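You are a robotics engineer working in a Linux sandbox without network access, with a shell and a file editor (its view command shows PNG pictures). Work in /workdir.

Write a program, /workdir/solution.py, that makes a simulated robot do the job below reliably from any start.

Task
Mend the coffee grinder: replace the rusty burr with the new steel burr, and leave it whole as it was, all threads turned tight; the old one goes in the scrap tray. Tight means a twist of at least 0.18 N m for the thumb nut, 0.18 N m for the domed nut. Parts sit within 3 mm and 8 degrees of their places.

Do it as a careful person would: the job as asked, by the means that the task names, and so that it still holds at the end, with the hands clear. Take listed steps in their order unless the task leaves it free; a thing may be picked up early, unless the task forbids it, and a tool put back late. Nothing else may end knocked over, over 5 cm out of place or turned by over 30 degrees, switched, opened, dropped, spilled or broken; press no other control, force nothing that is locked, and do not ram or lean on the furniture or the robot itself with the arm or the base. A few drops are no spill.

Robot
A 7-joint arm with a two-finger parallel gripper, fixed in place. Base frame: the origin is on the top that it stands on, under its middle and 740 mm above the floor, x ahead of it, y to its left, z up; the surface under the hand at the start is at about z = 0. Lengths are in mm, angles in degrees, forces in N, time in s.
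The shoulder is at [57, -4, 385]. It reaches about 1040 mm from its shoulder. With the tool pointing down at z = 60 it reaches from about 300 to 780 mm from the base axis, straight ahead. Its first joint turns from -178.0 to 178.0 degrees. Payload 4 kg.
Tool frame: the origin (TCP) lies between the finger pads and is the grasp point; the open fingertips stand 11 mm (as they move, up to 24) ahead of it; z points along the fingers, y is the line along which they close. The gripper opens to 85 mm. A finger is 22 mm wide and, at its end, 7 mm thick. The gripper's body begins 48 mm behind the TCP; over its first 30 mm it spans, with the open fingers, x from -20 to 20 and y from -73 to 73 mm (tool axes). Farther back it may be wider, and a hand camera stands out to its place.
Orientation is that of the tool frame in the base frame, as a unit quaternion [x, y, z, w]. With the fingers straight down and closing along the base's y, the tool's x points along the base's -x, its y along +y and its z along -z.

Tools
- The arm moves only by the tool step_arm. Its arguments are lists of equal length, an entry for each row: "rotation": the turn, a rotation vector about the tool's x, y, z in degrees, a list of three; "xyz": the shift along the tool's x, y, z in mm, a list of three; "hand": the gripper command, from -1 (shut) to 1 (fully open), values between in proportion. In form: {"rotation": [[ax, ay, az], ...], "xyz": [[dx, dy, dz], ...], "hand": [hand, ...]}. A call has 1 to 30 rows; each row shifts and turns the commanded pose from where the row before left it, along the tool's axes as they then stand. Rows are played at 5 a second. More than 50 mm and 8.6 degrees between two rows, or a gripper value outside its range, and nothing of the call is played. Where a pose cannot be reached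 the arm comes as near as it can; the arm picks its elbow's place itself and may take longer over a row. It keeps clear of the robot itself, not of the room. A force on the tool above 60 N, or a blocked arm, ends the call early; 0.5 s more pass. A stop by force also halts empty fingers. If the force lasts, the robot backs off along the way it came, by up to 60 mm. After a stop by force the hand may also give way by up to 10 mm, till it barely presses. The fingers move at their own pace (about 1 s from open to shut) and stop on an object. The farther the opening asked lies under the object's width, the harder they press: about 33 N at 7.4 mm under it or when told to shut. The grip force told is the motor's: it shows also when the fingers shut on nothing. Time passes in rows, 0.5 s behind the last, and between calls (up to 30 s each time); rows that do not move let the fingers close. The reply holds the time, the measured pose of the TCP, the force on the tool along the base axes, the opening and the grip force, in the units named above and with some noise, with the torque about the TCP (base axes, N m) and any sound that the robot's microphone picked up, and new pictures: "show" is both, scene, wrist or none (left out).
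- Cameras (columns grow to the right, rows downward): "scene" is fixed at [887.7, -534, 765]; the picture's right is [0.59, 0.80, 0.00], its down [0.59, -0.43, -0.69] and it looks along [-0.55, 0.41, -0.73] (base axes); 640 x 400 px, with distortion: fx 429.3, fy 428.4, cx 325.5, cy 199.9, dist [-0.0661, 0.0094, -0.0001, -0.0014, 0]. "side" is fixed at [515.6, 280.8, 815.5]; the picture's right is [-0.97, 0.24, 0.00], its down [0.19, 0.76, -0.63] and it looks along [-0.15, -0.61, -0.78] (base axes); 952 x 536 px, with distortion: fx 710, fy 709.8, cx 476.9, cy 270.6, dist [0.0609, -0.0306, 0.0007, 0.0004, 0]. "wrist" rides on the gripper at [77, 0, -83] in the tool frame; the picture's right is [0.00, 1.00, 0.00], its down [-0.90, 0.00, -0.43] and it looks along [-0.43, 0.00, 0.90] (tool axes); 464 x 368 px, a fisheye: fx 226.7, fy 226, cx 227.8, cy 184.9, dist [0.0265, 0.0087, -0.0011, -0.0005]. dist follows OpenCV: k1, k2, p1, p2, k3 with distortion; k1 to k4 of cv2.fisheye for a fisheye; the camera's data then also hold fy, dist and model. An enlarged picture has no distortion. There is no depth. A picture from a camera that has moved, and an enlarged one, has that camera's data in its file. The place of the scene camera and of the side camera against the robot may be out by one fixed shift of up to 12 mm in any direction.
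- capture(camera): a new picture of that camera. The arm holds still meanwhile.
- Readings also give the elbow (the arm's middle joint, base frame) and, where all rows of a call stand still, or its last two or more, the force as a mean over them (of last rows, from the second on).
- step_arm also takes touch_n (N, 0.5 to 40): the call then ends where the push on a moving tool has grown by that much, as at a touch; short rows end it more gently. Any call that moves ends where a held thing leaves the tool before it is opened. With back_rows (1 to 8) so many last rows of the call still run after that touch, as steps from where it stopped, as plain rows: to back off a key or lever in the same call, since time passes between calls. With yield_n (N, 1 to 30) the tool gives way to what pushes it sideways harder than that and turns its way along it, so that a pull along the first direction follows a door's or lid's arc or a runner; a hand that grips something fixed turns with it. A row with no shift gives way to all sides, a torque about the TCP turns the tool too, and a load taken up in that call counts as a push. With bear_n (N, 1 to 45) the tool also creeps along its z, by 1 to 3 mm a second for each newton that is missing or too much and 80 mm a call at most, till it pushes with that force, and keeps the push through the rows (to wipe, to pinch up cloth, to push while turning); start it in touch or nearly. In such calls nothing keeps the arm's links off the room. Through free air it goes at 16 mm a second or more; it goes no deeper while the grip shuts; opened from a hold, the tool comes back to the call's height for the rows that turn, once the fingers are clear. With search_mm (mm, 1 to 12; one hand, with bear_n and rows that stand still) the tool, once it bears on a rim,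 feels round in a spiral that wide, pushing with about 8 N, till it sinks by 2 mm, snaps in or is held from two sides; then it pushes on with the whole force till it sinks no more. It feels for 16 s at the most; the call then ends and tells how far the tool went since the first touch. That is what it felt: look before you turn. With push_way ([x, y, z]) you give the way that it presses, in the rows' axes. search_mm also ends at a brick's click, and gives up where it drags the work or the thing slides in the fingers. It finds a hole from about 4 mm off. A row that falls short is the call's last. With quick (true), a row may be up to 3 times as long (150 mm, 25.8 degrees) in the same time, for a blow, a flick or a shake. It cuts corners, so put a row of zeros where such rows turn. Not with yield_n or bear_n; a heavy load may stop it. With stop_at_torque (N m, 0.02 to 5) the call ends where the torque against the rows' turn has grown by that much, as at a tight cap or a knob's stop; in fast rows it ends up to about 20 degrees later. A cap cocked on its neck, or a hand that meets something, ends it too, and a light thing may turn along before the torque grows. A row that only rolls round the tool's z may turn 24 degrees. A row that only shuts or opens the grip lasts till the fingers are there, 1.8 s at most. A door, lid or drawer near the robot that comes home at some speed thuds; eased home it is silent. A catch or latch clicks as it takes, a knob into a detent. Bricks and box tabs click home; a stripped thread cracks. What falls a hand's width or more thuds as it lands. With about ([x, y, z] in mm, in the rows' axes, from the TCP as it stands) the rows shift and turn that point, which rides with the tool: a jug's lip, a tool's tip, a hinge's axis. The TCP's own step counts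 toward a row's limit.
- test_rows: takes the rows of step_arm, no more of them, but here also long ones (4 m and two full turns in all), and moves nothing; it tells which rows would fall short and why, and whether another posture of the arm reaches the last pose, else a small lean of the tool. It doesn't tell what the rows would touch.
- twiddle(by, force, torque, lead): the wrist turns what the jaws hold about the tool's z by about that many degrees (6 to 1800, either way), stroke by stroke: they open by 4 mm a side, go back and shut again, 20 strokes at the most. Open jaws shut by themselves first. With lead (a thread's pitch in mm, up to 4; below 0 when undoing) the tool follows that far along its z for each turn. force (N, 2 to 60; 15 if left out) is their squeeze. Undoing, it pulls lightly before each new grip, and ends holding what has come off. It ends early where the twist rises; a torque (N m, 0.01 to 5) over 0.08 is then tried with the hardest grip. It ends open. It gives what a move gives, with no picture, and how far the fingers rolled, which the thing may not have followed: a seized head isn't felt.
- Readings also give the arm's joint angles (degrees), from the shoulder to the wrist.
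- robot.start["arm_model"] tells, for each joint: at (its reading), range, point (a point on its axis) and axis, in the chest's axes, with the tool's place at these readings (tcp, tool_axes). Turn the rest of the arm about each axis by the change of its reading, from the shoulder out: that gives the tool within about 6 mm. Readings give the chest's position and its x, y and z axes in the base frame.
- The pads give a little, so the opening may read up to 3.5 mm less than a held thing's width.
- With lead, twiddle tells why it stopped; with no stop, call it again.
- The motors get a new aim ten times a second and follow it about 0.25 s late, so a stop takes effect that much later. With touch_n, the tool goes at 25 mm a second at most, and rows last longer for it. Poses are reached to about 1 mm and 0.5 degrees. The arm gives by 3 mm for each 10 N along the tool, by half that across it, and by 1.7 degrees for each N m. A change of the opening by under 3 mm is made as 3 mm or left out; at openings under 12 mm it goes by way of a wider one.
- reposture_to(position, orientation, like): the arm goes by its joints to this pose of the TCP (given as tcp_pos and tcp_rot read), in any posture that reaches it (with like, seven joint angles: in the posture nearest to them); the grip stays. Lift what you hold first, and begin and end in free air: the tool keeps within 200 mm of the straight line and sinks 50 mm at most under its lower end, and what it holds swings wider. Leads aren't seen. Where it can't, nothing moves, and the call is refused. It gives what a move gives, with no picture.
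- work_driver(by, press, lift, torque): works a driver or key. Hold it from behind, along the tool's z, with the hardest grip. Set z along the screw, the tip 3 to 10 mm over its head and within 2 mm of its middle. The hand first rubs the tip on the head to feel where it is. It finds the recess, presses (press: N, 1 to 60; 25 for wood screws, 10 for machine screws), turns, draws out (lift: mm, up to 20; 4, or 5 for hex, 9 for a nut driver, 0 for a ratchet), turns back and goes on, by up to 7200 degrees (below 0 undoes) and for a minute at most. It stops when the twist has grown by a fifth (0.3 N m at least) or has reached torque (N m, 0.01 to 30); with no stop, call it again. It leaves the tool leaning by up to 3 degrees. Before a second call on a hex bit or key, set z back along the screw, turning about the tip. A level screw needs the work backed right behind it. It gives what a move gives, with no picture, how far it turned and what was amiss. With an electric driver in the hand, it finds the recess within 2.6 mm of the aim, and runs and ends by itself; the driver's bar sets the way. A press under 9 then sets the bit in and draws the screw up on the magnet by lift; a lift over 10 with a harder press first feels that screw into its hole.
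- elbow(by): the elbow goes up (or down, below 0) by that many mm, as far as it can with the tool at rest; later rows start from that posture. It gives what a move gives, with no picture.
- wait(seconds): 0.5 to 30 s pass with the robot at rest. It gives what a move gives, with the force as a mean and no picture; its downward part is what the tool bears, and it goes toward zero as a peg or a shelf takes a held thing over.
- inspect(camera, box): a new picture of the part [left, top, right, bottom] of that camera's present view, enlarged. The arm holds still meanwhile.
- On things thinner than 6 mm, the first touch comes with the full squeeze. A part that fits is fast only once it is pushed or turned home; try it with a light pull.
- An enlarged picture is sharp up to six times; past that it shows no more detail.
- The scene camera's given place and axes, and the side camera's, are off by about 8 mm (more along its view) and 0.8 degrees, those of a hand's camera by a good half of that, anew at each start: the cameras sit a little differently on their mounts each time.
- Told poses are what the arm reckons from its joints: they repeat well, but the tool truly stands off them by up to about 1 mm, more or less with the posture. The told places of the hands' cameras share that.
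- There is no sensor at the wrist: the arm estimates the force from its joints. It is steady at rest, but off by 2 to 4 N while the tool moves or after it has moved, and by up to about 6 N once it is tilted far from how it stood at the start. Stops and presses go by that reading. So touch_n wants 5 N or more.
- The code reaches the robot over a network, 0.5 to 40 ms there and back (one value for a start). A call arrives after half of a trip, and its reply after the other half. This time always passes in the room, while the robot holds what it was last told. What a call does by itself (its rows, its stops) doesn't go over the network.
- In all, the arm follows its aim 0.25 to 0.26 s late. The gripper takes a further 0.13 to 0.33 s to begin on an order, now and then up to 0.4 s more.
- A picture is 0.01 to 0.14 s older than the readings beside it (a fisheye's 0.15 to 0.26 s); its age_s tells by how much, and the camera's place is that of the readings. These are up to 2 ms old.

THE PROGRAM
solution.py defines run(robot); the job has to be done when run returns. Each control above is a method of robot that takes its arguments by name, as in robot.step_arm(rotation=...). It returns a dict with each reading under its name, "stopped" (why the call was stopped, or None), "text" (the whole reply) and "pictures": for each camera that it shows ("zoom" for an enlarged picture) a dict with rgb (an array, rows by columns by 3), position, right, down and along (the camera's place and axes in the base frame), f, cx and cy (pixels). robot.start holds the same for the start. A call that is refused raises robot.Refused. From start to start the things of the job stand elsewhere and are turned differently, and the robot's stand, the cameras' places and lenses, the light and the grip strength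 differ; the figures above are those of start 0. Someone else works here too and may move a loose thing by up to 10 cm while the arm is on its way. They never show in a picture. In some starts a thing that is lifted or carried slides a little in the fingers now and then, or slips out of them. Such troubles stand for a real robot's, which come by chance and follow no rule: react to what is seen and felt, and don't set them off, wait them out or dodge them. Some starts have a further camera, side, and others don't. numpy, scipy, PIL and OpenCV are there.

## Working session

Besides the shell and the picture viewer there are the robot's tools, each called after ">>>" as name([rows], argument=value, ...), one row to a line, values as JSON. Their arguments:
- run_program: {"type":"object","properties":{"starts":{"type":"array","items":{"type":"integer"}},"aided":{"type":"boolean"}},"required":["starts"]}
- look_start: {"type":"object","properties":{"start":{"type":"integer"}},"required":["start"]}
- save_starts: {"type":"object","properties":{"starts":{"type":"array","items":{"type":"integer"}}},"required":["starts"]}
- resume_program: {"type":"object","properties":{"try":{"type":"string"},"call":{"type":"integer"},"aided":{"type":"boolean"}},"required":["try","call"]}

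Start 0 reads:
time_s: 0.0
tcp_pos: [405.6, -361.0, 416.3]
tcp_rot: [0.0, 1.0, 0.001, 0.0]
contact_force: [0.0, 0.0, 0.0]
torque: [0.01, 0.0, -0.01]
opening: 85.2
gripper_force: 0.0
joint angles: [-37.1, 26.6, 15.8, 70.5, -7.1, 83.9, -127.9]
elbow: [208.0, -119.1, 760.1]
chest position: [0.0, -0.2, 385.0]
chest axes: [[1.0, -0.0002, 0.0], [0.0002, 1.0, 0.0], [0.0, 0.0, 1.0]]
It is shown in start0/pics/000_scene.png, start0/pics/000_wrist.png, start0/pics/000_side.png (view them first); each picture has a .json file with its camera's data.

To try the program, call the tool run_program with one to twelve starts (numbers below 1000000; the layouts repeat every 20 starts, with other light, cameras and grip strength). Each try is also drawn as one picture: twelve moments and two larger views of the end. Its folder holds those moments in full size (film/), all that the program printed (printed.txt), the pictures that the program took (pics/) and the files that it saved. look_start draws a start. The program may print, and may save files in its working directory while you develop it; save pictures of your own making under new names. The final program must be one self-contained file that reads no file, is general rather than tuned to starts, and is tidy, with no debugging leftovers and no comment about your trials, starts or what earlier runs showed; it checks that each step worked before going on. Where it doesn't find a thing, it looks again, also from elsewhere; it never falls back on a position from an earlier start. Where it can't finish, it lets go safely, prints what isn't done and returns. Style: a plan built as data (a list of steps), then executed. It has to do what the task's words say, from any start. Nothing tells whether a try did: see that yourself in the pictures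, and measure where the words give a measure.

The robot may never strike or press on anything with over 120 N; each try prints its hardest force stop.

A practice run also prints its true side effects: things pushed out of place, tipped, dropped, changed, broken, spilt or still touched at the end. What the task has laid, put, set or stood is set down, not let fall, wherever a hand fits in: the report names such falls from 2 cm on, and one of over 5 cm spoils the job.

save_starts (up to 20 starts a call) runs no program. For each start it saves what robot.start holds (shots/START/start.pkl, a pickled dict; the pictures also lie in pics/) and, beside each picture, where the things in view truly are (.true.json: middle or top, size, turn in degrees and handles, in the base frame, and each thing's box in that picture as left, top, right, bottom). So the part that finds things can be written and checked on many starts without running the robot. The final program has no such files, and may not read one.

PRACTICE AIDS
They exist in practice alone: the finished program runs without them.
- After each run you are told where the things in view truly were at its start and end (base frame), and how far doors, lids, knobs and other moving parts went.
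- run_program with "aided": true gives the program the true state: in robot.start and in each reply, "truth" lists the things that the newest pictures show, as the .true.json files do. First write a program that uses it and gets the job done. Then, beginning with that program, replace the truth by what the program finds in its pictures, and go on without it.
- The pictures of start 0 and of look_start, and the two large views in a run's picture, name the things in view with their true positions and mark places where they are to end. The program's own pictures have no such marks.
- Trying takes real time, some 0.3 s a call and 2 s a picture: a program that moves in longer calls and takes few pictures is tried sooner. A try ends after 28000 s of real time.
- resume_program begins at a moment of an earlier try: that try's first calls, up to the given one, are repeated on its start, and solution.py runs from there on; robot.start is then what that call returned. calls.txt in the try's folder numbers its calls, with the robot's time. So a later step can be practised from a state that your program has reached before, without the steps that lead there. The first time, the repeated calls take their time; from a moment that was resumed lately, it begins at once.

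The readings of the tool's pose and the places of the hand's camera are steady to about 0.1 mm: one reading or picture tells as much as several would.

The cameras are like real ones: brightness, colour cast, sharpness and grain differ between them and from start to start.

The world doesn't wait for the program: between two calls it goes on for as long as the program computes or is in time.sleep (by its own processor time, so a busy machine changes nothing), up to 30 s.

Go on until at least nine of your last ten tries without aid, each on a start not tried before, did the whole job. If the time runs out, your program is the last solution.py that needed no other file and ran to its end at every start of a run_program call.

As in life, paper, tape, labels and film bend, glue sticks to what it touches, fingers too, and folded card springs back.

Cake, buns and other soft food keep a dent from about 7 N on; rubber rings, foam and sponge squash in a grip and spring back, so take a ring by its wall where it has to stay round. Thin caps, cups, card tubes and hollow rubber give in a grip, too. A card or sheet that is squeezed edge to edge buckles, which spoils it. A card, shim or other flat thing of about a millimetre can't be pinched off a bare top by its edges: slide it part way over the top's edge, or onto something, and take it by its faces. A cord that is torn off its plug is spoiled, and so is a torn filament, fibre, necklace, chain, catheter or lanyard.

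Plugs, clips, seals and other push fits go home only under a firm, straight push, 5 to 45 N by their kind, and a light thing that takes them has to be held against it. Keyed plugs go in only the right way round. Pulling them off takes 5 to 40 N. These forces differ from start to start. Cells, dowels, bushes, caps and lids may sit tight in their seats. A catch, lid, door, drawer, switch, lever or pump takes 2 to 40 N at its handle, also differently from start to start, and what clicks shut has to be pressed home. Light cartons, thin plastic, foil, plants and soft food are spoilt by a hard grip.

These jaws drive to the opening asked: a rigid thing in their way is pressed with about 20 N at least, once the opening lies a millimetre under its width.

```bash
cd /workdir; ls -laR . | head -50; cat start0/pics/*.json; nproc; python3 -c "import sys, numpy, scipy, cv2; print(sys.version, numpy.__version__, scipy.__version__, cv2.__version__)"
```

```text
.:
total 16
drwxr-xr-x  4 agent agent 4096 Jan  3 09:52 .
drwxr-xr-x 22 root  root  4096 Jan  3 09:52 ..
drwxr-xr-x  2 agent agent 4096 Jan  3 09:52 pics
drwxr-xr-x  3 agent agent 4096 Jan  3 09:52 start0

./pics:
total 8
drwxr-xr-x 2 agent agent 4096 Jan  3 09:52 .
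drwxr-xr-x 4 agent agent 4096 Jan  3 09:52 ..

./start0:
total 12
drwxr-xr-x 3 agent agent 4096 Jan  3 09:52 .
drwxr-xr-x 4 agent agent 4096 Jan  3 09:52 ..
drwxr-xr-x 2 agent agent 4096 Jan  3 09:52 pics

./start0/pics:
total 1348
drwxr-xr-x 2 agent agent   4096 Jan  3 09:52 .
drwxr-xr-x 3 agent agent   4096 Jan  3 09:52 ..
-rw-r--r-- 1 agent agent    274 Jan  1  1970 000_scene.json
-rw-r--r-- 1 agent agent 417946 Jan  1  1970 000_scene.png
-rw-r--r-- 1 agent agent    273 Jan  1  1970 000_side.json
-rw-r--r-- 1 agent agent 673252 Jan  1  1970 000_side.png
-rw-r--r-- 1 agent agent    268 Jan  1  1970 000_wrist.json
-rw-r--r-- 1 agent agent 258581 Jan  1  1970 000_wrist.png
{"position": [887.7, -534.0, 765.0], "right": [0.5941, 0.8044, 0.0], "down": [0.5852, -0.4322, -0.6862], "along": [-0.5519, 0.4076, -0.7275], "f": 429.3, "cx": 325.5, "cy": 199.9, "fy": 428.4, "dist": [-0.0661, 0.0094, -0.0001, -0.0014, 0], "model": "radial", "age_s": 0.09}{"position": [515.6, 280.8, 815.5], "right": [-0.9707, 0.2401, 0.0], "down": [0.1871, 0.7566, -0.6265], "along": [-0.1504, -0.6081, -0.7794], "f": 710.0, "cx": 476.9, "cy": 270.6, "fy": 709.8, "dist": [0.0609, -0.0306, 0.0007, 0.0004, 0], "model": "radial", "age_s": 0.102}{"position": [328.9, -361.7, 499.6], "right": [0.0006, 1.0, 0.001], "down": [0.9029, -0.001, 0.4298], "along": [0.4298, 0.0007, -0.9029], "f": 226.7, "cx": 227.8, "cy": 184.9, "fy": 226.0, "dist": [0.0265, 0.0087, -0.0011, -0.0005], "model": "fisheye", "age_s": 0.205}2
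3.13.15 (main, Aug  5 2026, 12:25:43) [GCC 15.3.0] 2.3.5 1.16.1 4.12.0
```

View /workdir/start0/pics/000_scene.png

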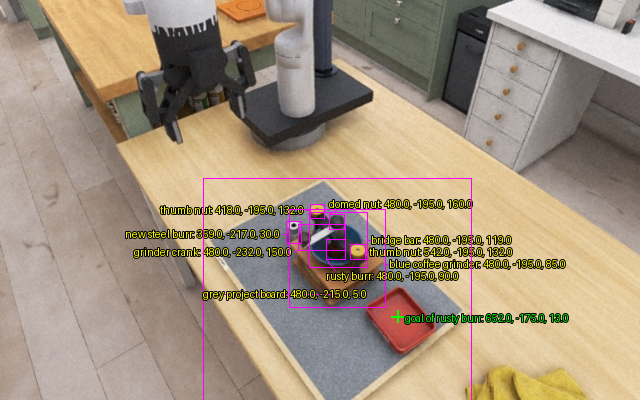

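View /workdir/start0/pics/000_wrist.png

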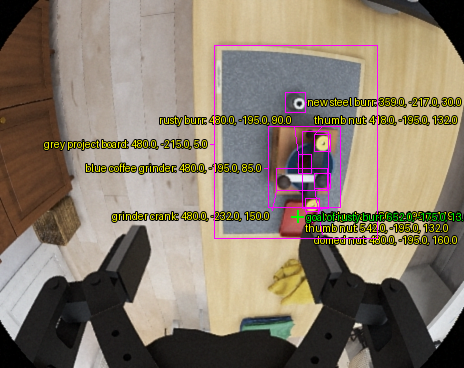

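View /workdir/start0/pics/000_side.png

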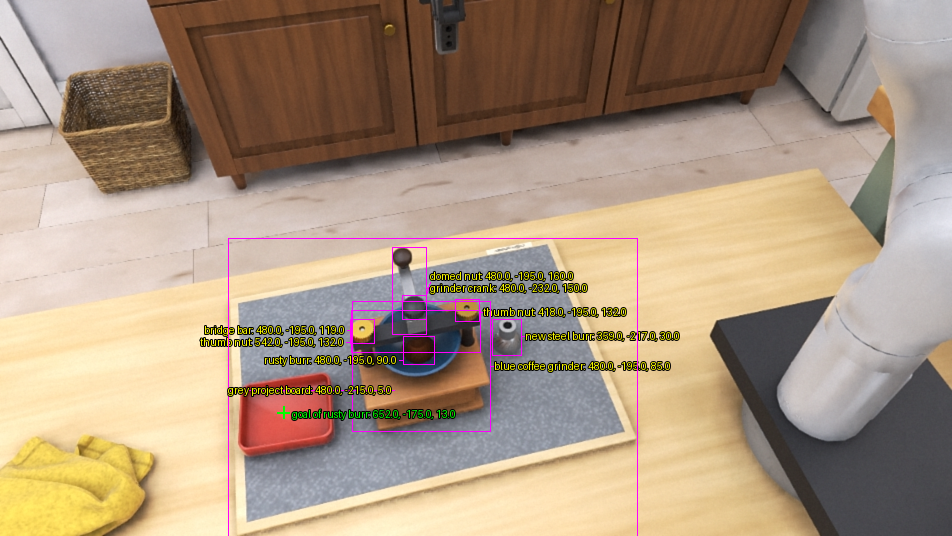

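>>> save_starts(starts=[0,1,2,3,4,5,6,7,8,9,10,11,12,13,14,15,16,17,18,19])

```text
shots/0: start.pkl, pics/000_scene.true.json, pics/000_wrist.true.json, pics/000_side.true.json
shots/1: start.pkl, pics/000_scene.true.json, pics/000_wrist.true.json, pics/000_side.true.json
shots/2: start.pkl, pics/000_scene.true.json, pics/000_wrist.true.json, pics/000_side.true.json
shots/3: start.pkl, pics/000_scene.true.json, pics/000_wrist.true.json, pics/000_side.true.json
shots/4: start.pkl, pics/000_scene.true.json, pics/000_wrist.true.json, pics/000_side.true.json
shots/5: start.pkl, pics/000_scene.true.json, pics/000_wrist.true.json, pics/000_side.true.json
shots/6: start.pkl, pics/000_scene.true.json, pics/000_wrist.true.json, pics/000_side.true.json
shots/7: start.pkl, pics/000_scene.true.json, pics/000_wrist.true.json, pics/000_side.true.json
shots/8: start.pkl, pics/000_scene.true.json, pics/000_wrist.true.json, pics/000_side.true.json
shots/9: start.pkl, pics/000_scene.true.json, pics/000_wrist.true.json, pics/000_side.true.json
shots/10: start.pkl, pics/000_scene.true.json, pics/000_wrist.true.json, pics/000_side.true.json
shots/11: start.pkl, pics/000_scene.true.json, pics/000_wrist.true.json, pics/000_side.true.json
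shots/12: start.pkl, pics/000_scene.true.json, pics/000_wrist.true.json, pics/000_side.true.json
shots/13: start.pkl, pics/000_scene.true.json, pics/000_wrist.true.json, pics/000_side.true.json
shots/14: start.pkl, pics/000_scene.true.json, pics/000_wrist.true.json, pics/000_side.true.json
shots/15: start.pkl, pics/000_scene.true.json, pics/000_wrist.true.json, pics/000_side.true.json
shots/16: start.pkl, pics/000_scene.true.json, pics/000_wrist.true.json, pics/000_side.true.json
shots/17: start.pkl, pics/000_scene.true.json, pics/000_wrist.true.json, pics/000_side.true.json
shots/18: start.pkl, pics/000_scene.true.json, pics/000_wrist.true.json, pics/000_side.true.json
shots/19: start.pkl, pics/000_scene.true.json, pics/000_wrist.true.json, pics/000_side.true.json
```

```bash
cd /workdir; ls shots/0 shots/0/pics; cat shots/0/pics/000_side.true.json; echo; python3 -c "
import pickle
d=pickle.load(open('shots/0/start.pkl','rb'))
for k,v in d.items():
    if k!='pictures': print(k,':',v)
for c,p in d['pictures'].items():
    print(c,{k:(v if k!='rgb' else v.shape) for k,v in p.items()})
"
```

```text
shots/0:
pics
start.pkl

shots/0/pics:
000_scene.json
000_scene.png
000_scene.true.json
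000_side.json
000_side.png
000_side.true.json
000_wrist.json
000_wrist.png
000_wrist.true.json
{"time_s": 0.0, "things": [{"name": "new steel burr", "centre": [359.0, -217.0, 30.0], "size": [39.0, 37.0, 42.0], "yaw": 147.0, "tilt": 0, "foot_top_z": [9.0, 51.0], "box": [492, 319, 521, 355]}, {"name": "bridge bar", "centre": [480.0, -195.0, 119.0], "size": [152.0, 22.0, 12.0], "yaw": 0.0, "tilt": 0, "foot_top_z": [113.0, 125.0], "box": [351, 310, 480, 352]}, {"name": "grinder crank", "centre": [480.0, -232.0, 150.0], "size": [24.0, 95.0, 51.0], "yaw": 0.0, "tilt": 0, "foot_top_z": [125.0, 176.0], "box": [392, 247, 426, 334]}, {"name": "thumb nut", "centre": [418.0, -195.0, 132.0], "size": [26.0, 25.0, 15.0], "yaw": 0.0, "tilt": 0, "foot_top_z": [125.0, 140.0], "box": [455, 299, 479, 321]}, {"name": "thumb nut", "centre": [542.0, -195.0, 132.0], "size": [26.0, 25.0, 15.0], "yaw": 0.0, "tilt": 0, "foot_top_z": [125.0, 140.0], "box": [350, 319, 374, 343]}, {"name": "domed nut", "centre": [480.0, -195.0, 160.0], "size": [26.0, 25.0, 20.0], "yaw": 0.0, "tilt": 0, "foot_top_z": [150.0, 170.0], "box": [402, 295, 426, 319]}, {"name": "rusty burr", "centre": [480.0, -195.0, 90.0], "size": [39.0, 37.0, 42.0], "yaw": 0.0, "tilt": 0, "foot_top_z": [69.0, 111.0], "box": [403, 336, 434, 364]}, {"name": "mend scrap", "top": [652.0, -175.0, 13.0], "size": [104.0, 84.0], "yaw": -4.0}, {"name": "blue coffee grinder", "centre": [480.0, -195.0, 85.0], "size": [150.0, 134.0, 152.0], "yaw": 0.0, "tilt": 0, "foot_top_z": [9.0, 161.0], "box": [352, 301, 490, 431]}, {"name": "grey project board", "centre": [480.0, -215.0, 5.0], "size": [480.0, 340.0, 9.0], "yaw": 0.0, "tilt": 0, "foot_top_z": [0.0, 9.0], "box": [228, 238, 637, 537]}]}
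stopped : None
text : time_s: 0.0
tcp_pos: [405.6, -361.0, 416.3]
tcp_rot: [0.0, 1.0, 0.001, 0.0]
contact_force: [0.0, 0.0, 0.0]
torque: [0.01, 0.0, -0.01]
opening: 85.2
gripper_force: 0.0
joint angles: [-37.1, 26.6, 15.8, 70.5, -7.1, 83.9, -127.9]
elbow: [208.0, -119.1, 760.1]
chest position: [0.0, -0.2, 385.0]
chest axes: [[1.0, -0.0002, 0.0], [0.0002, 1.0, 0.0], [0.0, 0.0, 1.0]]
time_s : 0.0
tcp_pos : [405.6, -361.0, 416.3]
tcp_rot : [0.0, 1.0, 0.001, 0.0]
contact_force : [0.0, 0.0, 0.0]
torque : [0.01, 0.0, -0.01]
opening : 85.2
gripper_force : 0.0
joint angles : [-37.1, 26.6, 15.8, 70.5, -7.1, 83.9, -127.9]
elbow : [208.0, -119.1, 760.1]
chest position : [0.0, -0.2, 385.0]
chest axes : [[1.0, -0.0002, 0.0], [0.0002, 1.0, 0.0], [0.0, 0.0, 1.0]]
arm_model : {'at': [-37.07, 26.62, 15.82, 70.47, -7.1, 83.88, -127.92], 'range': [[-175.0, 175.0], [-126.0, 126.0], [-175.0, 175.0], [2.0, 145.0], [-175.0, 175.0], [-117.0, 117.0], [-175.0, 175.0]], 'point': [[60.0, 0.0, -128.3], [56.8, -4.3, 0.0], [128.1, -66.2, 188.1], [208.3, -119.1, 375.4], [340.7, -278.5, 352.2], [405.6, -361.4, 340.9], [405.7, -361.1, 173.4]], 'axis': [[0.0, 0.0, 1.0], [0.6028, 0.7979, 0.0], [-0.3575, 0.2701, -0.894], [0.7744, 0.6207, -0.1222], [-0.6114, 0.784, 0.1075], [0.7886, 0.6149, 0.0006], [0.0001, -0.0011, 1.0]], 'slides': [False, False, False, False, False, False, False], 'tcp': [405.7, -361.0, 31.4], 'tool_axes': [[-1.0, -0.0005, 0.0001], [-0.0005, 1.0, 0.0011], [-0.0001, 0.0011, -1.0]]}
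scene {'position': array([ 887.7, -534. ,  765. ]), 'right': array([0.5941, 0.8044, 0.    ]), 'down': array([ 0.5852, -0.4322, -0.6862]), 'along': array([-0.5519,  0.4076, -0.7275]), 'f': 429.3, 'cx': 325.5, 'cy': 199.9, 'fy': 428.4, 'dist': array([-0.0661,  0.0094, -0.0001, -0.0014,  0.    ]), 'model': 'radial', 'age_s': 0.09, 'rgb': (400, 640, 3)}
wrist {'position': array([ 328.9, -361.7,  499.6]), 'right': array([6.e-04, 1.e+00, 1.e-03]), 'down': array([ 0.9029, -0.001 ,  0.4298]), 'along': array([ 4.298e-01,  7.000e-04, -9.029e-01]), 'f': 226.7, 'cx': 227.8, 'cy': 184.9, 'fy': 226.0, 'dist': array([ 0.0265,  0.0087, -0.0011, -0.0005]), 'model': 'fisheye', 'age_s': 0.205, 'rgb': (368, 464, 3)}
side {'position': array([515.6, 280.8, 815.5]), 'right': array([-0.9707,  0.2401,  0.    ]), 'down': array([ 0.1871,  0.7566, -0.6265]), 'along': array([-0.1504, -0.6081, -0.7794]), 'f': 710.0, 'cx': 476.9, 'cy': 270.6, 'fy': 709.8, 'dist': array([ 0.0609, -0.0306,  0.0007,  0.0004,  0.    ]), 'model': 'radial', 'age_s': 0.102, 'rgb': (536, 952, 3)}
```

```bash
cd /workdir; python3 -c "
import pickle,json
for s in range(20):
    d=pickle.load(open(f'shots/{s}/start.pkl','rb'))
    print('==',s,d['tcp_pos'],d['tcp_rot'],d['chest position'] if 'chest position' in d else '', list(d['pictures']), [p['position'] for p in d['pictures'].values()])
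    t=json.load(open(f'shots/{s}/pics/000_scene.true.json'))
    print(t if s==1 else '')
" | cut -c1-3000
```

```text
== 0 [405.6, -361.0, 416.3] [0.0, 1.0, 0.001, 0.0] [0.0, -0.2, 385.0] ['scene', 'wrist', 'side'] [array([ 887.7, -534. ,  765. ]), array([ 328.9, -361.7,  499.6]), array([515.6, 280.8, 815.5])]

== 1 [454.1, 297.7, 348.7] [0.001, 1.0, 0.001, 0.0] [-0.1, -0.0, 384.9] ['scene', 'wrist', 'side'] [array([ 984.5, -337.7,  808.1]), array([377.7, 297.3, 432.1]), array([696.4, 615.9, 655.6])]
{'time_s': 0.0, 'things': [{'name': 'new steel burr', 'centre': [741.0, -225.0, 30.0], 'size': [39.0, 37.0, 42.0], 'yaw': 171.0, 'tilt': 0, 'foot_top_z': [9.0, 51.0], 'box': [297, 342, 318, 365]}, {'name': 'bridge bar', 'centre': [682.0, -53.0, 119.0], 'size': [152.0, 22.0, 12.0], 'yaw': 135.0, 'tilt': 0, 'foot_top_z': [113.0, 125.0], 'box': [351, 237, 370, 300]}, {'name': 'grinder crank', 'centre': [708.0, -27.0, 150.0], 'size': [24.0, 95.0, 51.0], 'yaw': 135.0, 'tilt': 0, 'foot_top_z': [125.0, 176.0], 'box': [355, 249, 408, 266]}, {'name': 'thumb nut', 'centre': [726.0, -97.0, 132.0], 'size': [26.0, 25.0, 15.0], 'yaw': 135.0, 'tilt': 0, 'foot_top_z': [125.0, 140.0], 'box': [351, 279, 365, 295]}, {'name': 'thumb nut', 'centre': [639.0, -9.0, 132.0], 'size': [26.0, 25.0, 15.0], 'yaw': 135.0, 'tilt': 0, 'foot_top_z': [125.0, 140.0], 'box': [358, 226, 372, 239]}, {'name': 'domed nut', 'centre': [682.0, -53.0, 160.0], 'size': [26.0, 25.0, 20.0], 'yaw': 135.0, 'tilt': 0, 'foot_top_z': [150.0, 170.0], 'box': [355, 244, 370, 259]}, {'name': 'rusty burr', 'centre': [682.0, -53.0, 90.0], 'size': [39.0, 37.0, 42.0], 'yaw': 135.0, 'tilt': 0, 'foot_top_z': [69.0, 111.0], 'box': [350, 266, 369, 282]}, {'name': 'mend scrap', 'top': [547.0, 54.0, 13.0], 'size': [104.0, 84.0], 'yaw': 131.0},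 {'name': 'yellow t-shirt', 'centre': [306.0, 208.0, 22.0], 'corners': [[236.0, 272.0, 16.0], [253.0, 110.0, 10.0], [428.0, 164.0, 5.0], [372.0, 298.0, 15.0]], 'top_z': 65.0, 'own_corners': [[325.0, 259.0, 3.0], [308.0, 200.0, 2.0], [239.0, 228.0, 1.0], [419.0, 157.0, 1.0]], 'lies_open': 0.22, 'neck': [299.0, 150.0, 2.0], 'box': [310, 118, 387, 177]}, {'name': 'scrap tray', 'centre': [547.0, 54.0, 21.0], 'size': [110.0, 90.0, 24.0], 'yaw': 131.0, 'tilt': 0, 'foot_top_z': [9.0, 33.0], 'box': [336, 199, 380, 244]}]}
== 2 [355.4, 312.0, 374.9] [0.0, 1.0, 0.001, -0.001] [-0.1, 0.1, 384.8] ['scene', 'wrist', 'side'] [array([1199.7, -103.5,  617.6]), array([278.9, 311.7, 458.4]), array([680.5, 802.9, 619.2])]

== 3 [520.2, 156.9, 416.8] [0.001, 1.0, 0.0, 0.0] [0.1, -0.1, 384.7] ['scene', 'wrist', 'side'] [array([-470.7,  685.6,  906.8]), array([443.8, 156.8, 500.2]), array([1239. ,  621.3,  931.8])]

== 4 [445.2, 217.1, 349.6] [0.001, 1.0, 0.001, 0.0] [-0.2, 0.0, 384.7] ['scene', 'wrist', 'side'] [array([941.1, 286.5, 885.3]), array([369. , 216.7, 432.9]), array([ 780.1, -392. ,  886.6])]

== 5 [43.8, 430.2, 382.3] [-0.001, 1.0, 0.001, 0.0] [-0.0, -0.0, 384.8] ['scene', 'wrist', 'side'] [array([793.7, 283.6, 856.1]), array([-32.5, 429.7, 465.8]), array([-207.3,  808.8,  757.4])]

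== 6 [552.7, 29.3, 343.4] [0.0, 1.0, -0.001, 0.001] [0.2, -0.1, 384.6] ['scene', 'wrist', 'side'] [array([ 875.4, -874.5,  768.6]), array([476. ,  29. , 426.5]), array([ 227.4, -669. ,  595.4])]

== 7 [539.5, -64.0, 356.4] [-0.001, 1.0, 0.0, 0.0] [-0.1, -0.1, 384.7] ['scene', 'wrist', 'side'] [array([494.9, 650. , 658.9]), array([463.1, -64.5, 440. ]), array([1219.9,  110.5,  657.1])]

== 8 [500.4, -29.9, 380.2] [0.0, 1.0, 0.0, 0.0] [-0.0, 0.1, 384.7] ['scene', 'wrist', 'side'] [array([ 298.9, -779.6,  772.5]), array([423.9, -30.2, 463.6]), array([679.2, 424.7, 727.8])]

== 9 [450.1, 95.2, 363.1] [0.0, 1.0, 0.0, 0.0] [-0.1, -0.1, 384.8] ['scene', 'wrist', 'side'] [array([1062.2, -229.8,  771.6]), array([373.4,  94.6, 446.4]), array([645.8, 505. , 834.6])]

== 10 [-96.2, -449.6, 342.9] [0.0, 1.0, 0.0, 0.0] [0.0, 0.0, 384.9] ['scene', 'wrist', 'side'] [array([ 386.5, -735.7,  883.6]), array([-172.7, -450.1,  426.1]), array([441.4, -36.3, 884.6])]

== 11 [200.3, 413.9, 408.2] [0.0, 1.0, 0.0, 0.0] [-0.2, -0.1, 384.8] ['scene', 'wrist', 'side'] [array([777.1, 779.2, 818.5]), array([123.9, 413.6, 491.6]), array([727.2,   2.8, 860.3])]

== 12 [-32.2, 458.7, 397.2] [0.0, 1.0, 0.001, -0.001] [-0.0, 0.1, 384.8] ['scene', 'wrist', 'side'] [array([980.8, 817. , 993.4]), array([-108.5,  458.4,  480.5]), array([-151.9, 1200.4,  993.7])]

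== 13 [413.3, -201.1, 416.0] [0.0, 1.0, 0.0, 0.0] [0.1, 0.1, 384.8] ['scene', 'wrist', 'side'] [array([102.4, 339.7, 788.6]), array([ 337. , -201.5,  499.3]), array([  51.7, -487.3,  788. ])]

== 14 [449.7, -305.6, 390.7] [-0.002, 1.0, -0.001, 0.0] [-0.1, 0.2, 384.9] ['scene', 'wrist', 'side'] [array([184.5, 445.6, 795. ]), array([ 373.2, -306.1,  473.9]), array([808.4, 462.1, 793.5])]

== 15 [480.1, -156.4, 323.5] [-0.001, 1.0, 0.0, 0.0] [0.1, -0.3, 384.9] ['scene', 'wrist', 'side'] [array([434.7, 576.2, 756. ]), array([ 403.5, -156.8,  406.8]), array([1147.7,  -41.1,  755. ])]

== 16 [539.1, 67.8, 343.5] [0.0, 1.0, 0.0, 0.0] [0.1, 0.2, 384.8] ['scene', 'wrist', 'side'] [array([382.2, 624.3, 640.3]), array([462.7,  67.4, 426.9]), array([  72.9, -674.6,  640.2])]

== 17 [407.7, -322.4, 347.2] [0.001, 1.0, 0.0, 0.0] [0.0, -0.1, 384.8] ['scene', 'wrist', 'side'] [array([ 927. , -366.7,  802.9]), array([ 331.1, -322.8,  430.5]), array([807. , 319. , 681.6])]

== 18 [178.7, 423.8, 351.3] [0.0, 1.0, 0.0, 0.0] [-0.1, 0.2, 384.8] ['scene', 'wrist', 'side'] [array([9.000e-01, 9.675e+02, 6.868e+02]), array([102.2, 423.4, 434.7]), array([900.5, 736.2, 724.3])]

== 19 [243.3, -432.8, 371.7] [0.0, 1.0, -0.001, 0.0] [-0.0, -0.1, 384.8] ['scene', 'wrist', 'side'] [array([330.2, 347. , 808.2]), array([ 166.7, -432.9,  455.2]), array([863.5, -17.5, 807.2])]
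```

```bash
cd /workdir; cat > lay.py <<'E'
import pickle,json,numpy as np
def truth(s):
    th={}
    for c in ['scene','side','wrist']:
        t=json.load(open(f'shots/{s}/pics/000_{c}.true.json'))
        for x in t['things']:
            n=x['name']
            p=x.get('centre',x.get('top'))
            key=(n,tuple(p))
            th[key]=x
    return list(th.values())
if __name__=='__main__':
  for s in range(20):
    th=truth(s)
    g=[x for x in th if x['name']=='bridge bar'][0]
    c=np.array(g['centre']);a=np.radians(g['yaw'])
    R=np.array([[np.cos(a),np.sin(a),0],[-np.sin(a),np.cos(a),0],[0,0,1]])
    print('==',s,c,g['yaw'],'r',np.hypot(*c[:2]).round())
    for x in sorted(th,key=lambda x:x['name']):
        p=np.array(x.get('centre',x.get('top')))
        q=R@(p-c*[1,1,0])
        print('    ',x['name'],q.round(),x.get('size'),(x.get('yaw',0)-g['yaw']+180)%360-180, 'r',np.hypot(*p[:2]).round())
E
python3 lay.py
```

```text
== 0 [ 480. -195.  119.] 0.0 r 518.0
     blue coffee grinder [ 0.  0. 85.] [150.0, 134.0, 152.0] 0.0 r 518.0
     bridge bar [  0.   0. 119.] [152.0, 22.0, 12.0] 0.0 r 518.0
     domed nut [  0.   0. 160.] [26.0, 25.0, 20.0] 0.0 r 518.0
     grey project board [  0. -20.   5.] [480.0, 340.0, 9.0] 0.0 r 526.0
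     grinder crank [  0. -37. 150.] [24.0, 95.0, 51.0] 0.0 r 533.0
     mend scrap [172.  20.  13.] [104.0, 84.0] -4.0 r 675.0
     new steel burr [-121.  -22.   30.] [39.0, 37.0, 42.0] 147.0 r 419.0
     rusty burr [ 0.  0. 90.] [39.0, 37.0, 42.0] 0.0 r 518.0
     thumb nut [-62.   0. 132.] [26.0, 25.0, 15.0] 0.0 r 461.0
     thumb nut [ 62.   0. 132.] [26.0, 25.0, 15.0] 0.0 r 576.0
== 1 [682. -53. 119.] 135.0 r 684.0
     bridge bar [  0.   0. 119.] [152.0, 22.0, 12.0] 0.0 r 684.0
     domed nut [  0.   0. 160.] [26.0, 25.0, 20.0] 0.0 r 684.0
     grinder crank [  0. -37. 150.] [24.0, 95.0, 51.0] 0.0 r 709.0
     mend scrap [171.  20.  13.] [104.0, 84.0] -4.0 r 550.0
     new steel burr [-163.   80.   30.] [39.0, 37.0, 42.0] 36.0 r 774.0
     rusty burr [ 0.  0. 90.] [39.0, 37.0, 42.0] 0.0 r 684.0
     scrap tray [171.  20.  21.] [110.0, 90.0, 24.0] -4.0 r 550.0
     thumb nut [-62.  -0. 132.] [26.0, 25.0, 15.0] 0.0 r 732.0
     thumb nut [ 62.  -1. 132.] [26.0, 25.0, 15.0] 0.0 r 639.0
     yellow t-shirt [450.  81.  22.] None -135.0 r 370.0
== 2 [654.  25. 119.] 45.0 r 654.0
     bridge bar [  0.   0. 119.] [152.0, 22.0, 12.0] 0.0 r 654.0
     domed nut [  0.   0. 160.] [26.0, 25.0, 20.0] 0.0 r 654.0
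     grinder crank [  0. -37. 150.] [24.0, 95.0, 51.0] 0.0 r 680.0
     mend scrap [172.  21.  13.] [104.0, 84.0] -4.0 r 778.0
     new steel burr [-188.   21.   30.] [39.0, 37.0, 42.0] 34.0 r 514.0
     rusty burr [ 0.  0. 90.] [39.0, 37.0, 42.0] 0.0 r 654.0
     thumb nut [-62.  -0. 132.] [26.0, 25.0, 15.0] 0.0 r 610.0
     thumb nut [ 62.   0. 132.] [26.0, 25.0, 15.0] 0.0 r 701.0
== 3 [445. 380. 119.] 90.0 r 585.0
     blue coffee grinder [ 0.  0. 85.] [150.0, 134.0, 152.0] 0.0 r 585.0
     bridge bar [  0.   0. 119.] [152.0, 22.0, 12.0] 0.0 r 585.0
     domed nut [  0.   0. 160.] [26.0, 25.0, 20.0] 0.0 r 585.0
     grinder crank [  0. -37. 150.] [24.0, 95.0, 51.0] 0.0 r 614.0
     mend scrap [172.  20.  13.] [104.0, 84.0] -4.0 r 697.0
     new steel burr [-229.  -34.   30.] [39.0, 37.0, 42.0] -62.0 r 502.0
     rusty burr [ 0.  0. 90.] [39.0, 37.0, 42.0] 0.0 r 585.0
     thumb nut [-62.  -0. 132.] [26.0, 25.0, 15.0] 0.0 r 547.0
     thumb nut [ 62.   0. 132.] [26.0, 25.0, 15.0] 0.0 r 627.0
== 4 [654.  25. 119.] 45.0 r 654.0
     blue coffee grinder [ 0.  0. 85.] [150.0, 134.0, 152.0] 0.0 r 654.0
     bridge bar [  0.   0. 119.] [152.0, 22.0, 12.0] 0.0 r 654.0
     domed nut [  0.   0. 160.] [26.0, 25.0, 20.0] 0.0 r 654.0
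     grinder crank [  0. -37. 150.] [24.0, 95.0, 51.0] 0.0 r 680.0
     mend scrap [172.  21.  13.] [104.0, 84.0] -4.0 r 778.0
     new steel burr [-232.  -68.   30.] [39.0, 37.0, 42.0] 148.0 r 570.0
     rusty burr [ 0.  0. 90.] [39.0, 37.0, 42.0] 0.0 r 654.0
     thumb nut [-62.  -0. 132.] [26.0, 25.0, 15.0] 0.0 r 610.0
     thumb nut [ 62.   0. 132.] [26.0, 25.0, 15.0] 0.0 r 701.0
== 5 [445. 480. 119.] 90.0 r 655.0
     bridge bar [  0.   0. 119.] [152.0, 22.0, 12.0] 0.0 r 655.0
     domed nut [  0.   0. 160.] [26.0, 25.0, 20.0] 0.0 r 655.0
     grinder crank [  0. -37. 150.] [24.0, 95.0, 51.0] 0.0 r 680.0
     mend scrap [172.  20.  13.] [104.0, 84.0] -4.0 r 778.0
     new steel burr [-154.   87.   30.] [39.0, 37.0, 42.0] 0.0 r 484.0
     rusty burr [ 0.  0. 90.] [39.0, 37.0, 42.0] 0.0 r 655.0
     thumb nut [-62.  -0. 132.] [26.0, 25.0, 15.0] 0.0 r 611.0
     thumb nut [ 62.   0. 132.] [26.0, 25.0, 15.0] 0.0 r 701.0
== 6 [430.   5. 119.] 0.0 r 430.0
     blue coffee grinder [ 0.  0. 85.] [150.0, 134.0, 152.0] 0.0 r 430.0
     bridge bar [  0.   0. 119.] [152.0, 22.0, 12.0] 0.0 r 430.0
     domed nut [  0.   0. 160.] [26.0, 25.0, 20.0] 0.0 r 430.0
     grey project board [  0. -20.   5.] [480.0, 340.0, 9.0] 0.0 r 430.0
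     grinder crank [  0. -37. 150.] [24.0, 95.0, 51.0] 0.0 r 431.0
     mend scrap [172.  20.  13.] [104.0, 84.0] -4.0 r 603.0
     new steel burr [ -27. -127.   30.] [39.0, 37.0, 42.0] 156.0 r 421.0
     rusty burr [ 0.  0. 90.] [39.0, 37.0, 42.0] 0.0 r 430.0
     scrap tray [172.  20.  21.] [110.0, 90.0, 24.0] -4.0 r 603.0
     thumb nut [-62.   0. 132.] [26.0, 25.0, 15.0] 0.0 r 368.0
     thumb nut [ 62.   0. 132.] [26.0, 25.0, 15.0] 0.0 r 492.0
== 7 [654.  25. 119.] 45.0 r 654.0
     blue coffee grinder [ 0.  0. 85.] [150.0, 134.0, 152.0] 0.0 r 654.0
     bridge bar [  0.   0. 119.] [152.0, 22.0, 12.0] 0.0 r 654.0
     domed nut [  0.   0. 160.] [26.0, 25.0, 20.0] 0.0 r 654.0
     grey project board [  0. -20.   5.] [480.0, 340.0, 9.0] 0.0 r 668.0
     grinder crank [  0. -37. 150.] [24.0, 95.0, 51.0] 0.0 r 680.0
     mend scrap [154. -11.  13.] [104.0, 84.0] -2.0 r 781.0
     new steel burr [-128.   -1.   30.] [39.0, 37.0, 42.0] 34.0 r 568.0
     rusty burr [ 0.  0. 90.] [39.0, 37.0, 42.0] 0.0 r 654.0
     thumb nut [-62.  -0. 132.] [26.0, 25.0, 15.0] 0.0 r 610.0
     thumb nut [ 62.   0. 132.] [26.0, 25.0, 15.0] 0.0 r 701.0
== 8 [ 480. -195.  119.] 0.0 r 518.0
     blue coffee grinder [ 0.  0. 85.] [150.0, 134.0, 152.0] 0.0 r 518.0
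     bridge bar [  0.   0. 119.] [152.0, 22.0, 12.0] 0.0 r 518.0
     domed nut [  0.   0. 160.] [26.0, 25.0, 20.0] 0.0 r 518.0
     grey project board [  0. -20.   5.] [480.0, 340.0, 9.0] 0.0 r 526.0
     grinder crank [  0. -37. 150.] [24.0, 95.0, 51.0] 0.0 r 533.0
     mend scrap [172.  20.  13.] [104.0, 84.0] -4.0 r 675.0
     new steel burr [-230.  -64.   30.] [39.0, 37.0, 42.0] 56.0 r 360.0
     rusty burr [ 0.  0. 90.] [39.0, 37.0, 42.0] 0.0 r 518.0
     scrap tray [172.  20.  21.] [110.0, 90.0, 24.0] -4.0 r 675.0
     thumb nut [-62.   0. 132.] [26.0, 25.0, 15.0] 0.0 r 461.0
     thumb nut [ 62.   0. 132.] [26.0, 25.0, 15.0] 0.0 r 576.0
== 9 [654.  25. 119.] 45.0 r 654.0
     blue coffee grinder [ 0.  0. 85.] [150.0, 134.0, 152.0] 0.0 r 654.0
     bridge bar [  0.   0. 119.] [152.0, 22.0, 12.0] 0.0 r 654.0
     domed nut [  0.   0. 160.] [26.0, 25.0, 20.0] 0.0 r 654.0
     grey project board [  0. -20.   5.] [480.0, 340.0, 9.0] 0.0 r 668.0
     grinder crank [  0. -37. 150.] [24.0, 95.0, 51.0] 0.0 r 680.0
     mend scrap [172.  21.  13.] [104.0, 84.0] -4.0 r 778.0
     new steel burr [-118.  -23.   30.] [39.0, 37.0, 42.0] -175.0 r 592.0
     rusty burr [ 0.  0. 90.] [39.0, 37.0, 42.0] 0.0 r 654.0
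     thumb nut [-62.  -0. 132.] [26.0, 25.0, 15.0] 0.0 r 610.0
     thumb nut [ 62.   0. 132.] [26.0, 25.0, 15.0] 0.0 r 701.0
== 10 [ 202. -407.  119.] -45.0 r 454.0
     blue coffee grinder [ 0.  0. 85.] [150.0, 134.0, 152.0] 0.0 r 454.0
     bridge bar [  0.   0. 119.] [152.0, 22.0, 12.0] 0.0 r 454.0
     domed nut [  0.   0. 160.] [26.0, 25.0, 20.0] 0.0 r 454.0
     grey project board [ -1. -21.   5.] [480.0, 340.0, 9.0] 0.0 r 461.0
     grinder crank [ -1. -36. 150.] [24.0, 95.0, 51.0] 0.0 r 466.0
     mend scrap [149.  29.  13.] [104.0, 84.0] 67.0 r 591.0
     new steel burr [-240.  -44.   30.] [39.0, 37.0, 42.0] 79.0 r 268.0
     rusty burr [ 0.  0. 90.] [39.0, 37.0, 42.0] 0.0 r 454.0
     thumb nut [-62.   0. 132.] [26.0, 25.0, 15.0] 0.0 r 396.0
     thumb nut [ 61.  -0. 132.] [26.0, 25.0, 15.0] 0.0 r 512.0
== 11 [445. 480. 119.] 90.0 r 655.0
     blue coffee grinder [ 0.  0. 85.] [150.0, 134.0, 152.0] 0.0 r 655.0
     bridge bar [  0.   0. 119.] [152.0, 22.0, 12.0] 0.0 r 655.0
     domed nut [  0.   0. 160.] [26.0, 25.0, 20.0] 0.0 r 655.0
     grinder crank [  0. -37. 150.] [24.0, 95.0, 51.0] 0.0 r 680.0
     mend scrap [172.  20.  13.] [104.0, 84.0] -4.0 r 778.0
     new steel burr [-250.   -8.   27.] [39.0, 37.0, 42.0] 167.0 r 508.0
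     rusty burr [ 0.  0. 90.] [39.0, 37.0, 42.0] 0.0 r 655.0
     thumb nut [-62.  -0. 132.] [26.0, 25.0, 15.0] 0.0 r 611.0
     thumb nut [ 62.   0. 132.] [26.0, 25.0, 15.0] 0.0 r 701.0
== 12 [345. 480. 119.] 90.0 r 591.0
     bridge bar [  0.   0. 119.] [152.0, 22.0, 12.0] 0.0 r 591.0
     domed nut [  0.   0. 160.] [26.0, 25.0, 20.0] 0.0 r 591.0
     grinder crank [  0. -37. 150.] [24.0, 95.0, 51.0] 0.0 r 613.0
     mend scrap [172.  20.  13.] [104.0, 84.0] -4.0 r 729.0
     new steel burr [-101. -111.   30.] [39.0, 37.0, 42.0] 85.0 r 593.0
     rusty burr [ 0.  0. 90.] [39.0, 37.0, 42.0] 0.0 r 591.0
     thumb nut [-62.  -0. 132.] [26.0, 25.0, 15.0] 0.0 r 542.0
     thumb nut [ 62.   0. 132.] [26.0, 25.0, 15.0] 0.0 r 642.0
== 13 [380. -45. 119.] 0.0 r 383.0
     blue coffee grinder [ 0.  0. 85.] [150.0, 134.0, 152.0] 0.0 r 383.0
     bridge bar [  0.   0. 119.] [152.0, 22.0, 12.0] 0.0 r 383.0
     domed nut [  0.   0. 160.] [26.0, 25.0, 20.0] 0.0 r 383.0
     grey project board [  0. -20.   5.] [480.0, 340.0, 9.0] 0.0 r 386.0
     grinder crank [  0. -37. 150.] [24.0, 95.0, 51.0] 0.0 r 389.0
     mend scrap [172.  20.  13.] [104.0, 84.0] -4.0 r 553.0
     new steel burr [ -31. -117.   30.] [39.0, 37.0, 42.0] 173.0 r 385.0
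     rusty burr [ 0.  0. 90.] [39.0, 37.0, 42.0] 0.0 r 383.0
     thumb nut [-62.   0. 132.] [26.0, 25.0, 15.0] 0.0 r 321.0
     thumb nut [ 62.   0. 132.] [26.0, 25.0, 15.0] 0.0 r 444.0
== 14 [583.  25. 119.] 45.0 r 584.0
     bridge bar [  0.   0. 119.] [152.0, 22.0, 12.0] 0.0 r 584.0
     domed nut [  0.   0. 160.] [26.0, 25.0, 20.0] 0.0 r 584.0
     grinder crank [  0. -37. 150.] [24.0, 95.0, 51.0] 0.0 r 609.0
     mend scrap [173.  20.  13.] [104.0, 84.0] -4.0 r 710.0
     new steel burr [-206.  -86.   30.] [39.0, 37.0, 42.0] 6.0 r 530.0
     rusty burr [ 0.  0. 90.] [39.0, 37.0, 42.0] 0.0 r 584.0
     thumb nut [-62.  -1. 132.] [26.0, 25.0, 15.0] 0.0 r 540.0
     thumb nut [ 62.   0. 132.] [26.0, 25.0, 15.0] 0.0 r 631.0
== 15 [654.  25. 119.] 45.0 r 654.0
     blue coffee grinder [ 0.  0. 85.] [150.0, 134.0, 152.0] 0.0 r 654.0
     bridge bar [  0.   0. 119.] [152.0, 22.0, 12.0] 0.0 r 654.0
     domed nut [  0.   0. 160.] [26.0, 25.0, 20.0] 0.0 r 654.0
     grey project board [  0. -20.   5.] [480.0, 340.0, 9.0] 0.0 r 668.0
     grinder crank [  0. -37. 150.] [24.0, 95.0, 51.0] 0.0 r 680.0
     mend scrap [172.  21.  13.] [104.0, 84.0] -4.0 r 778.0
     new steel burr [-134.  -24.   30.] [39.0, 37.0, 42.0] 140.0 r 583.0
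     rusty burr [ 0.  0. 90.] [39.0, 37.0, 42.0] 0.0 r 654.0
     thumb nut [-62.  -0. 132.] [26.0, 25.0, 15.0] 0.0 r 610.0
     thumb nut [ 62.   0. 132.] [26.0, 25.0, 15.0] 0.0 r 701.0
== 16 [430. -95. 119.] 0.0 r 440.0
     blue coffee grinder [ 0.  0. 85.] [150.0, 134.0, 152.0] 0.0 r 440.0
     bridge bar [  0.   0. 119.] [152.0, 22.0, 12.0] 0.0 r 440.0
     domed nut [  0.   0. 160.] [26.0, 25.0, 20.0] 0.0 r 440.0
     grey project board [  0. -20.   5.] [480.0, 340.0, 9.0] 0.0 r 445.0
     grinder crank [  0. -37. 150.] [24.0, 95.0, 51.0] 0.0 r 450.0
     mend scrap [172.  20.  13.] [104.0, 84.0] -4.0 r 607.0
     new steel burr [-130.   64.   30.] [39.0, 37.0, 42.0] 73.0 r 302.0
     rusty burr [ 0.  0. 90.] [39.0, 37.0, 42.0] 0.0 r 440.0
     scrap tray [172.  20.  21.] [110.0, 90.0, 24.0] -4.0 r 607.0
     thumb nut [-62.   0. 132.] [26.0, 25.0, 15.0] 0.0 r 380.0
     thumb nut [ 62.   0. 132.] [26.0, 25.0, 15.0] 0.0 r 501.0
== 17 [ 480. -195.  119.] 0.0 r 518.0
     blue coffee grinder [ 0.  0. 85.] [150.0, 134.0, 152.0] 0.0 r 518.0
     bridge bar [  0.   0. 119.] [152.0, 22.0, 12.0] 0.0 r 518.0
     domed nut [  0.   0. 160.] [26.0, 25.0, 20.0] 0.0 r 518.0
     grey project board [  0. -20.   5.] [480.0, 340.0, 9.0] 0.0 r 526.0
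     grinder crank [  0. -37. 150.] [24.0, 95.0, 51.0] 0.0 r 533.0
     mend scrap [172.  20.  13.] [104.0, 84.0] -4.0 r 675.0
     new steel burr [-195.  -13.   30.] [39.0, 37.0, 42.0] 13.0 r 353.0
     rusty burr [ 0.  0. 90.] [39.0, 37.0, 42.0] 0.0 r 518.0
     scrap tray [172.  20.  21.] [110.0, 90.0, 24.0] -4.0 r 675.0
     thumb nut [-62.   0. 132.] [26.0, 25.0, 15.0] 0.0 r 461.0
     thumb nut [ 62.   0. 132.] [26.0, 25.0, 15.0] 0.0 r 576.0
== 18 [445. 480. 119.] 90.0 r 655.0
     blue coffee grinder [ 0.  0. 85.] [150.0, 134.0, 152.0] 0.0 r 655.0
     bridge bar [  0.   0. 119.] [152.0, 22.0, 12.0] 0.0 r 655.0
     domed nut [  0.   0. 160.] [26.0, 25.0, 20.0] 0.0 r 655.0
     grinder crank [  0. -37. 150.] [24.0, 95.0, 51.0] 0.0 r 680.0
     mend scrap [159.  -1.  13.] [104.0, 84.0] -100.0 r 779.0
     new steel burr [-192.   54.   30.] [39.0, 37.0, 42.0] -4.0 r 486.0
     rusty burr [ 0.  0. 90.] [39.0, 37.0, 42.0] 0.0 r 655.0
     thumb nut [-62.  -0. 132.] [26.0, 25.0, 15.0] 0.0 r 611.0
     thumb nut [ 62.   0. 132.] [26.0, 25.0, 15.0] 0.0 r 701.0
== 19 [ 430. -145.  119.] 0.0 r 454.0
     bridge bar [  0.   0. 119.] [152.0, 22.0, 12.0] 0.0 r 454.0
     domed nut [  0.   0. 160.] [26.0, 25.0, 20.0] 0.0 r 454.0
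     grinder crank [  0. -37. 150.] [24.0, 95.0, 51.0] 0.0 r 467.0
     mend scrap [172.  20.  13.] [104.0, 84.0] -4.0 r 615.0
     new steel burr [-208.  -74.   30.] [39.0, 37.0, 42.0] 29.0 r 312.0
     rusty burr [ 0.  0. 90.] [39.0, 37.0, 42.0] 0.0 r 454.0
     thumb nut [-62.   0. 132.] [26.0, 25.0, 15.0] 0.0 r 396.0
     thumb nut [ 62.   0. 132.] [26.0, 25.0, 15.0] 0.0 r 513.0
```

```bash
cd /workdir; mkdir -p v; python3 -c "
import cv2,numpy as np
for c,n in (('wrist',5),('scene',4)):
    ims=[cv2.imread(f'shots/{s}/pics/000_{c}.png') for s in range(20)]
    print([i.shape for i in ims])
    h,w=ims[0].shape[:2]
    ims=[cv2.putText(cv2.resize(i,(w,h)),str(k),(5,25),0,0.9,(0,0,255),2) for k,i in enumerate(ims)]
    cv2.imwrite(f'v/all_{c}.png',np.vstack([np.hstack(ims[i:i+n]) for i in range(0,20,n)]))
"
```

```text
[(368, 464, 3), (368, 464, 3), (368, 464, 3), (368, 464, 3), (368, 464, 3), (368, 464, 3), (368, 464, 3), (368, 464, 3), (368, 464, 3), (368, 464, 3), (368, 464, 3), (368, 464, 3), (368, 464, 3), (368, 464, 3), (368, 464, 3), (368, 464, 3), (368, 464, 3), (368, 464, 3), (368, 464, 3), (368, 464, 3)]
[(400, 640, 3), (400, 640, 3), (400, 640, 3), (400, 640, 3), (400, 640, 3), (400, 640, 3), (400, 640, 3), (400, 640, 3), (400, 640, 3), (400, 640, 3), (400, 640, 3), (400, 640, 3), (400, 640, 3), (400, 640, 3), (400, 640, 3), (400, 640, 3), (400, 640, 3), (400, 640, 3), (400, 640, 3), (400, 640, 3)]
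```

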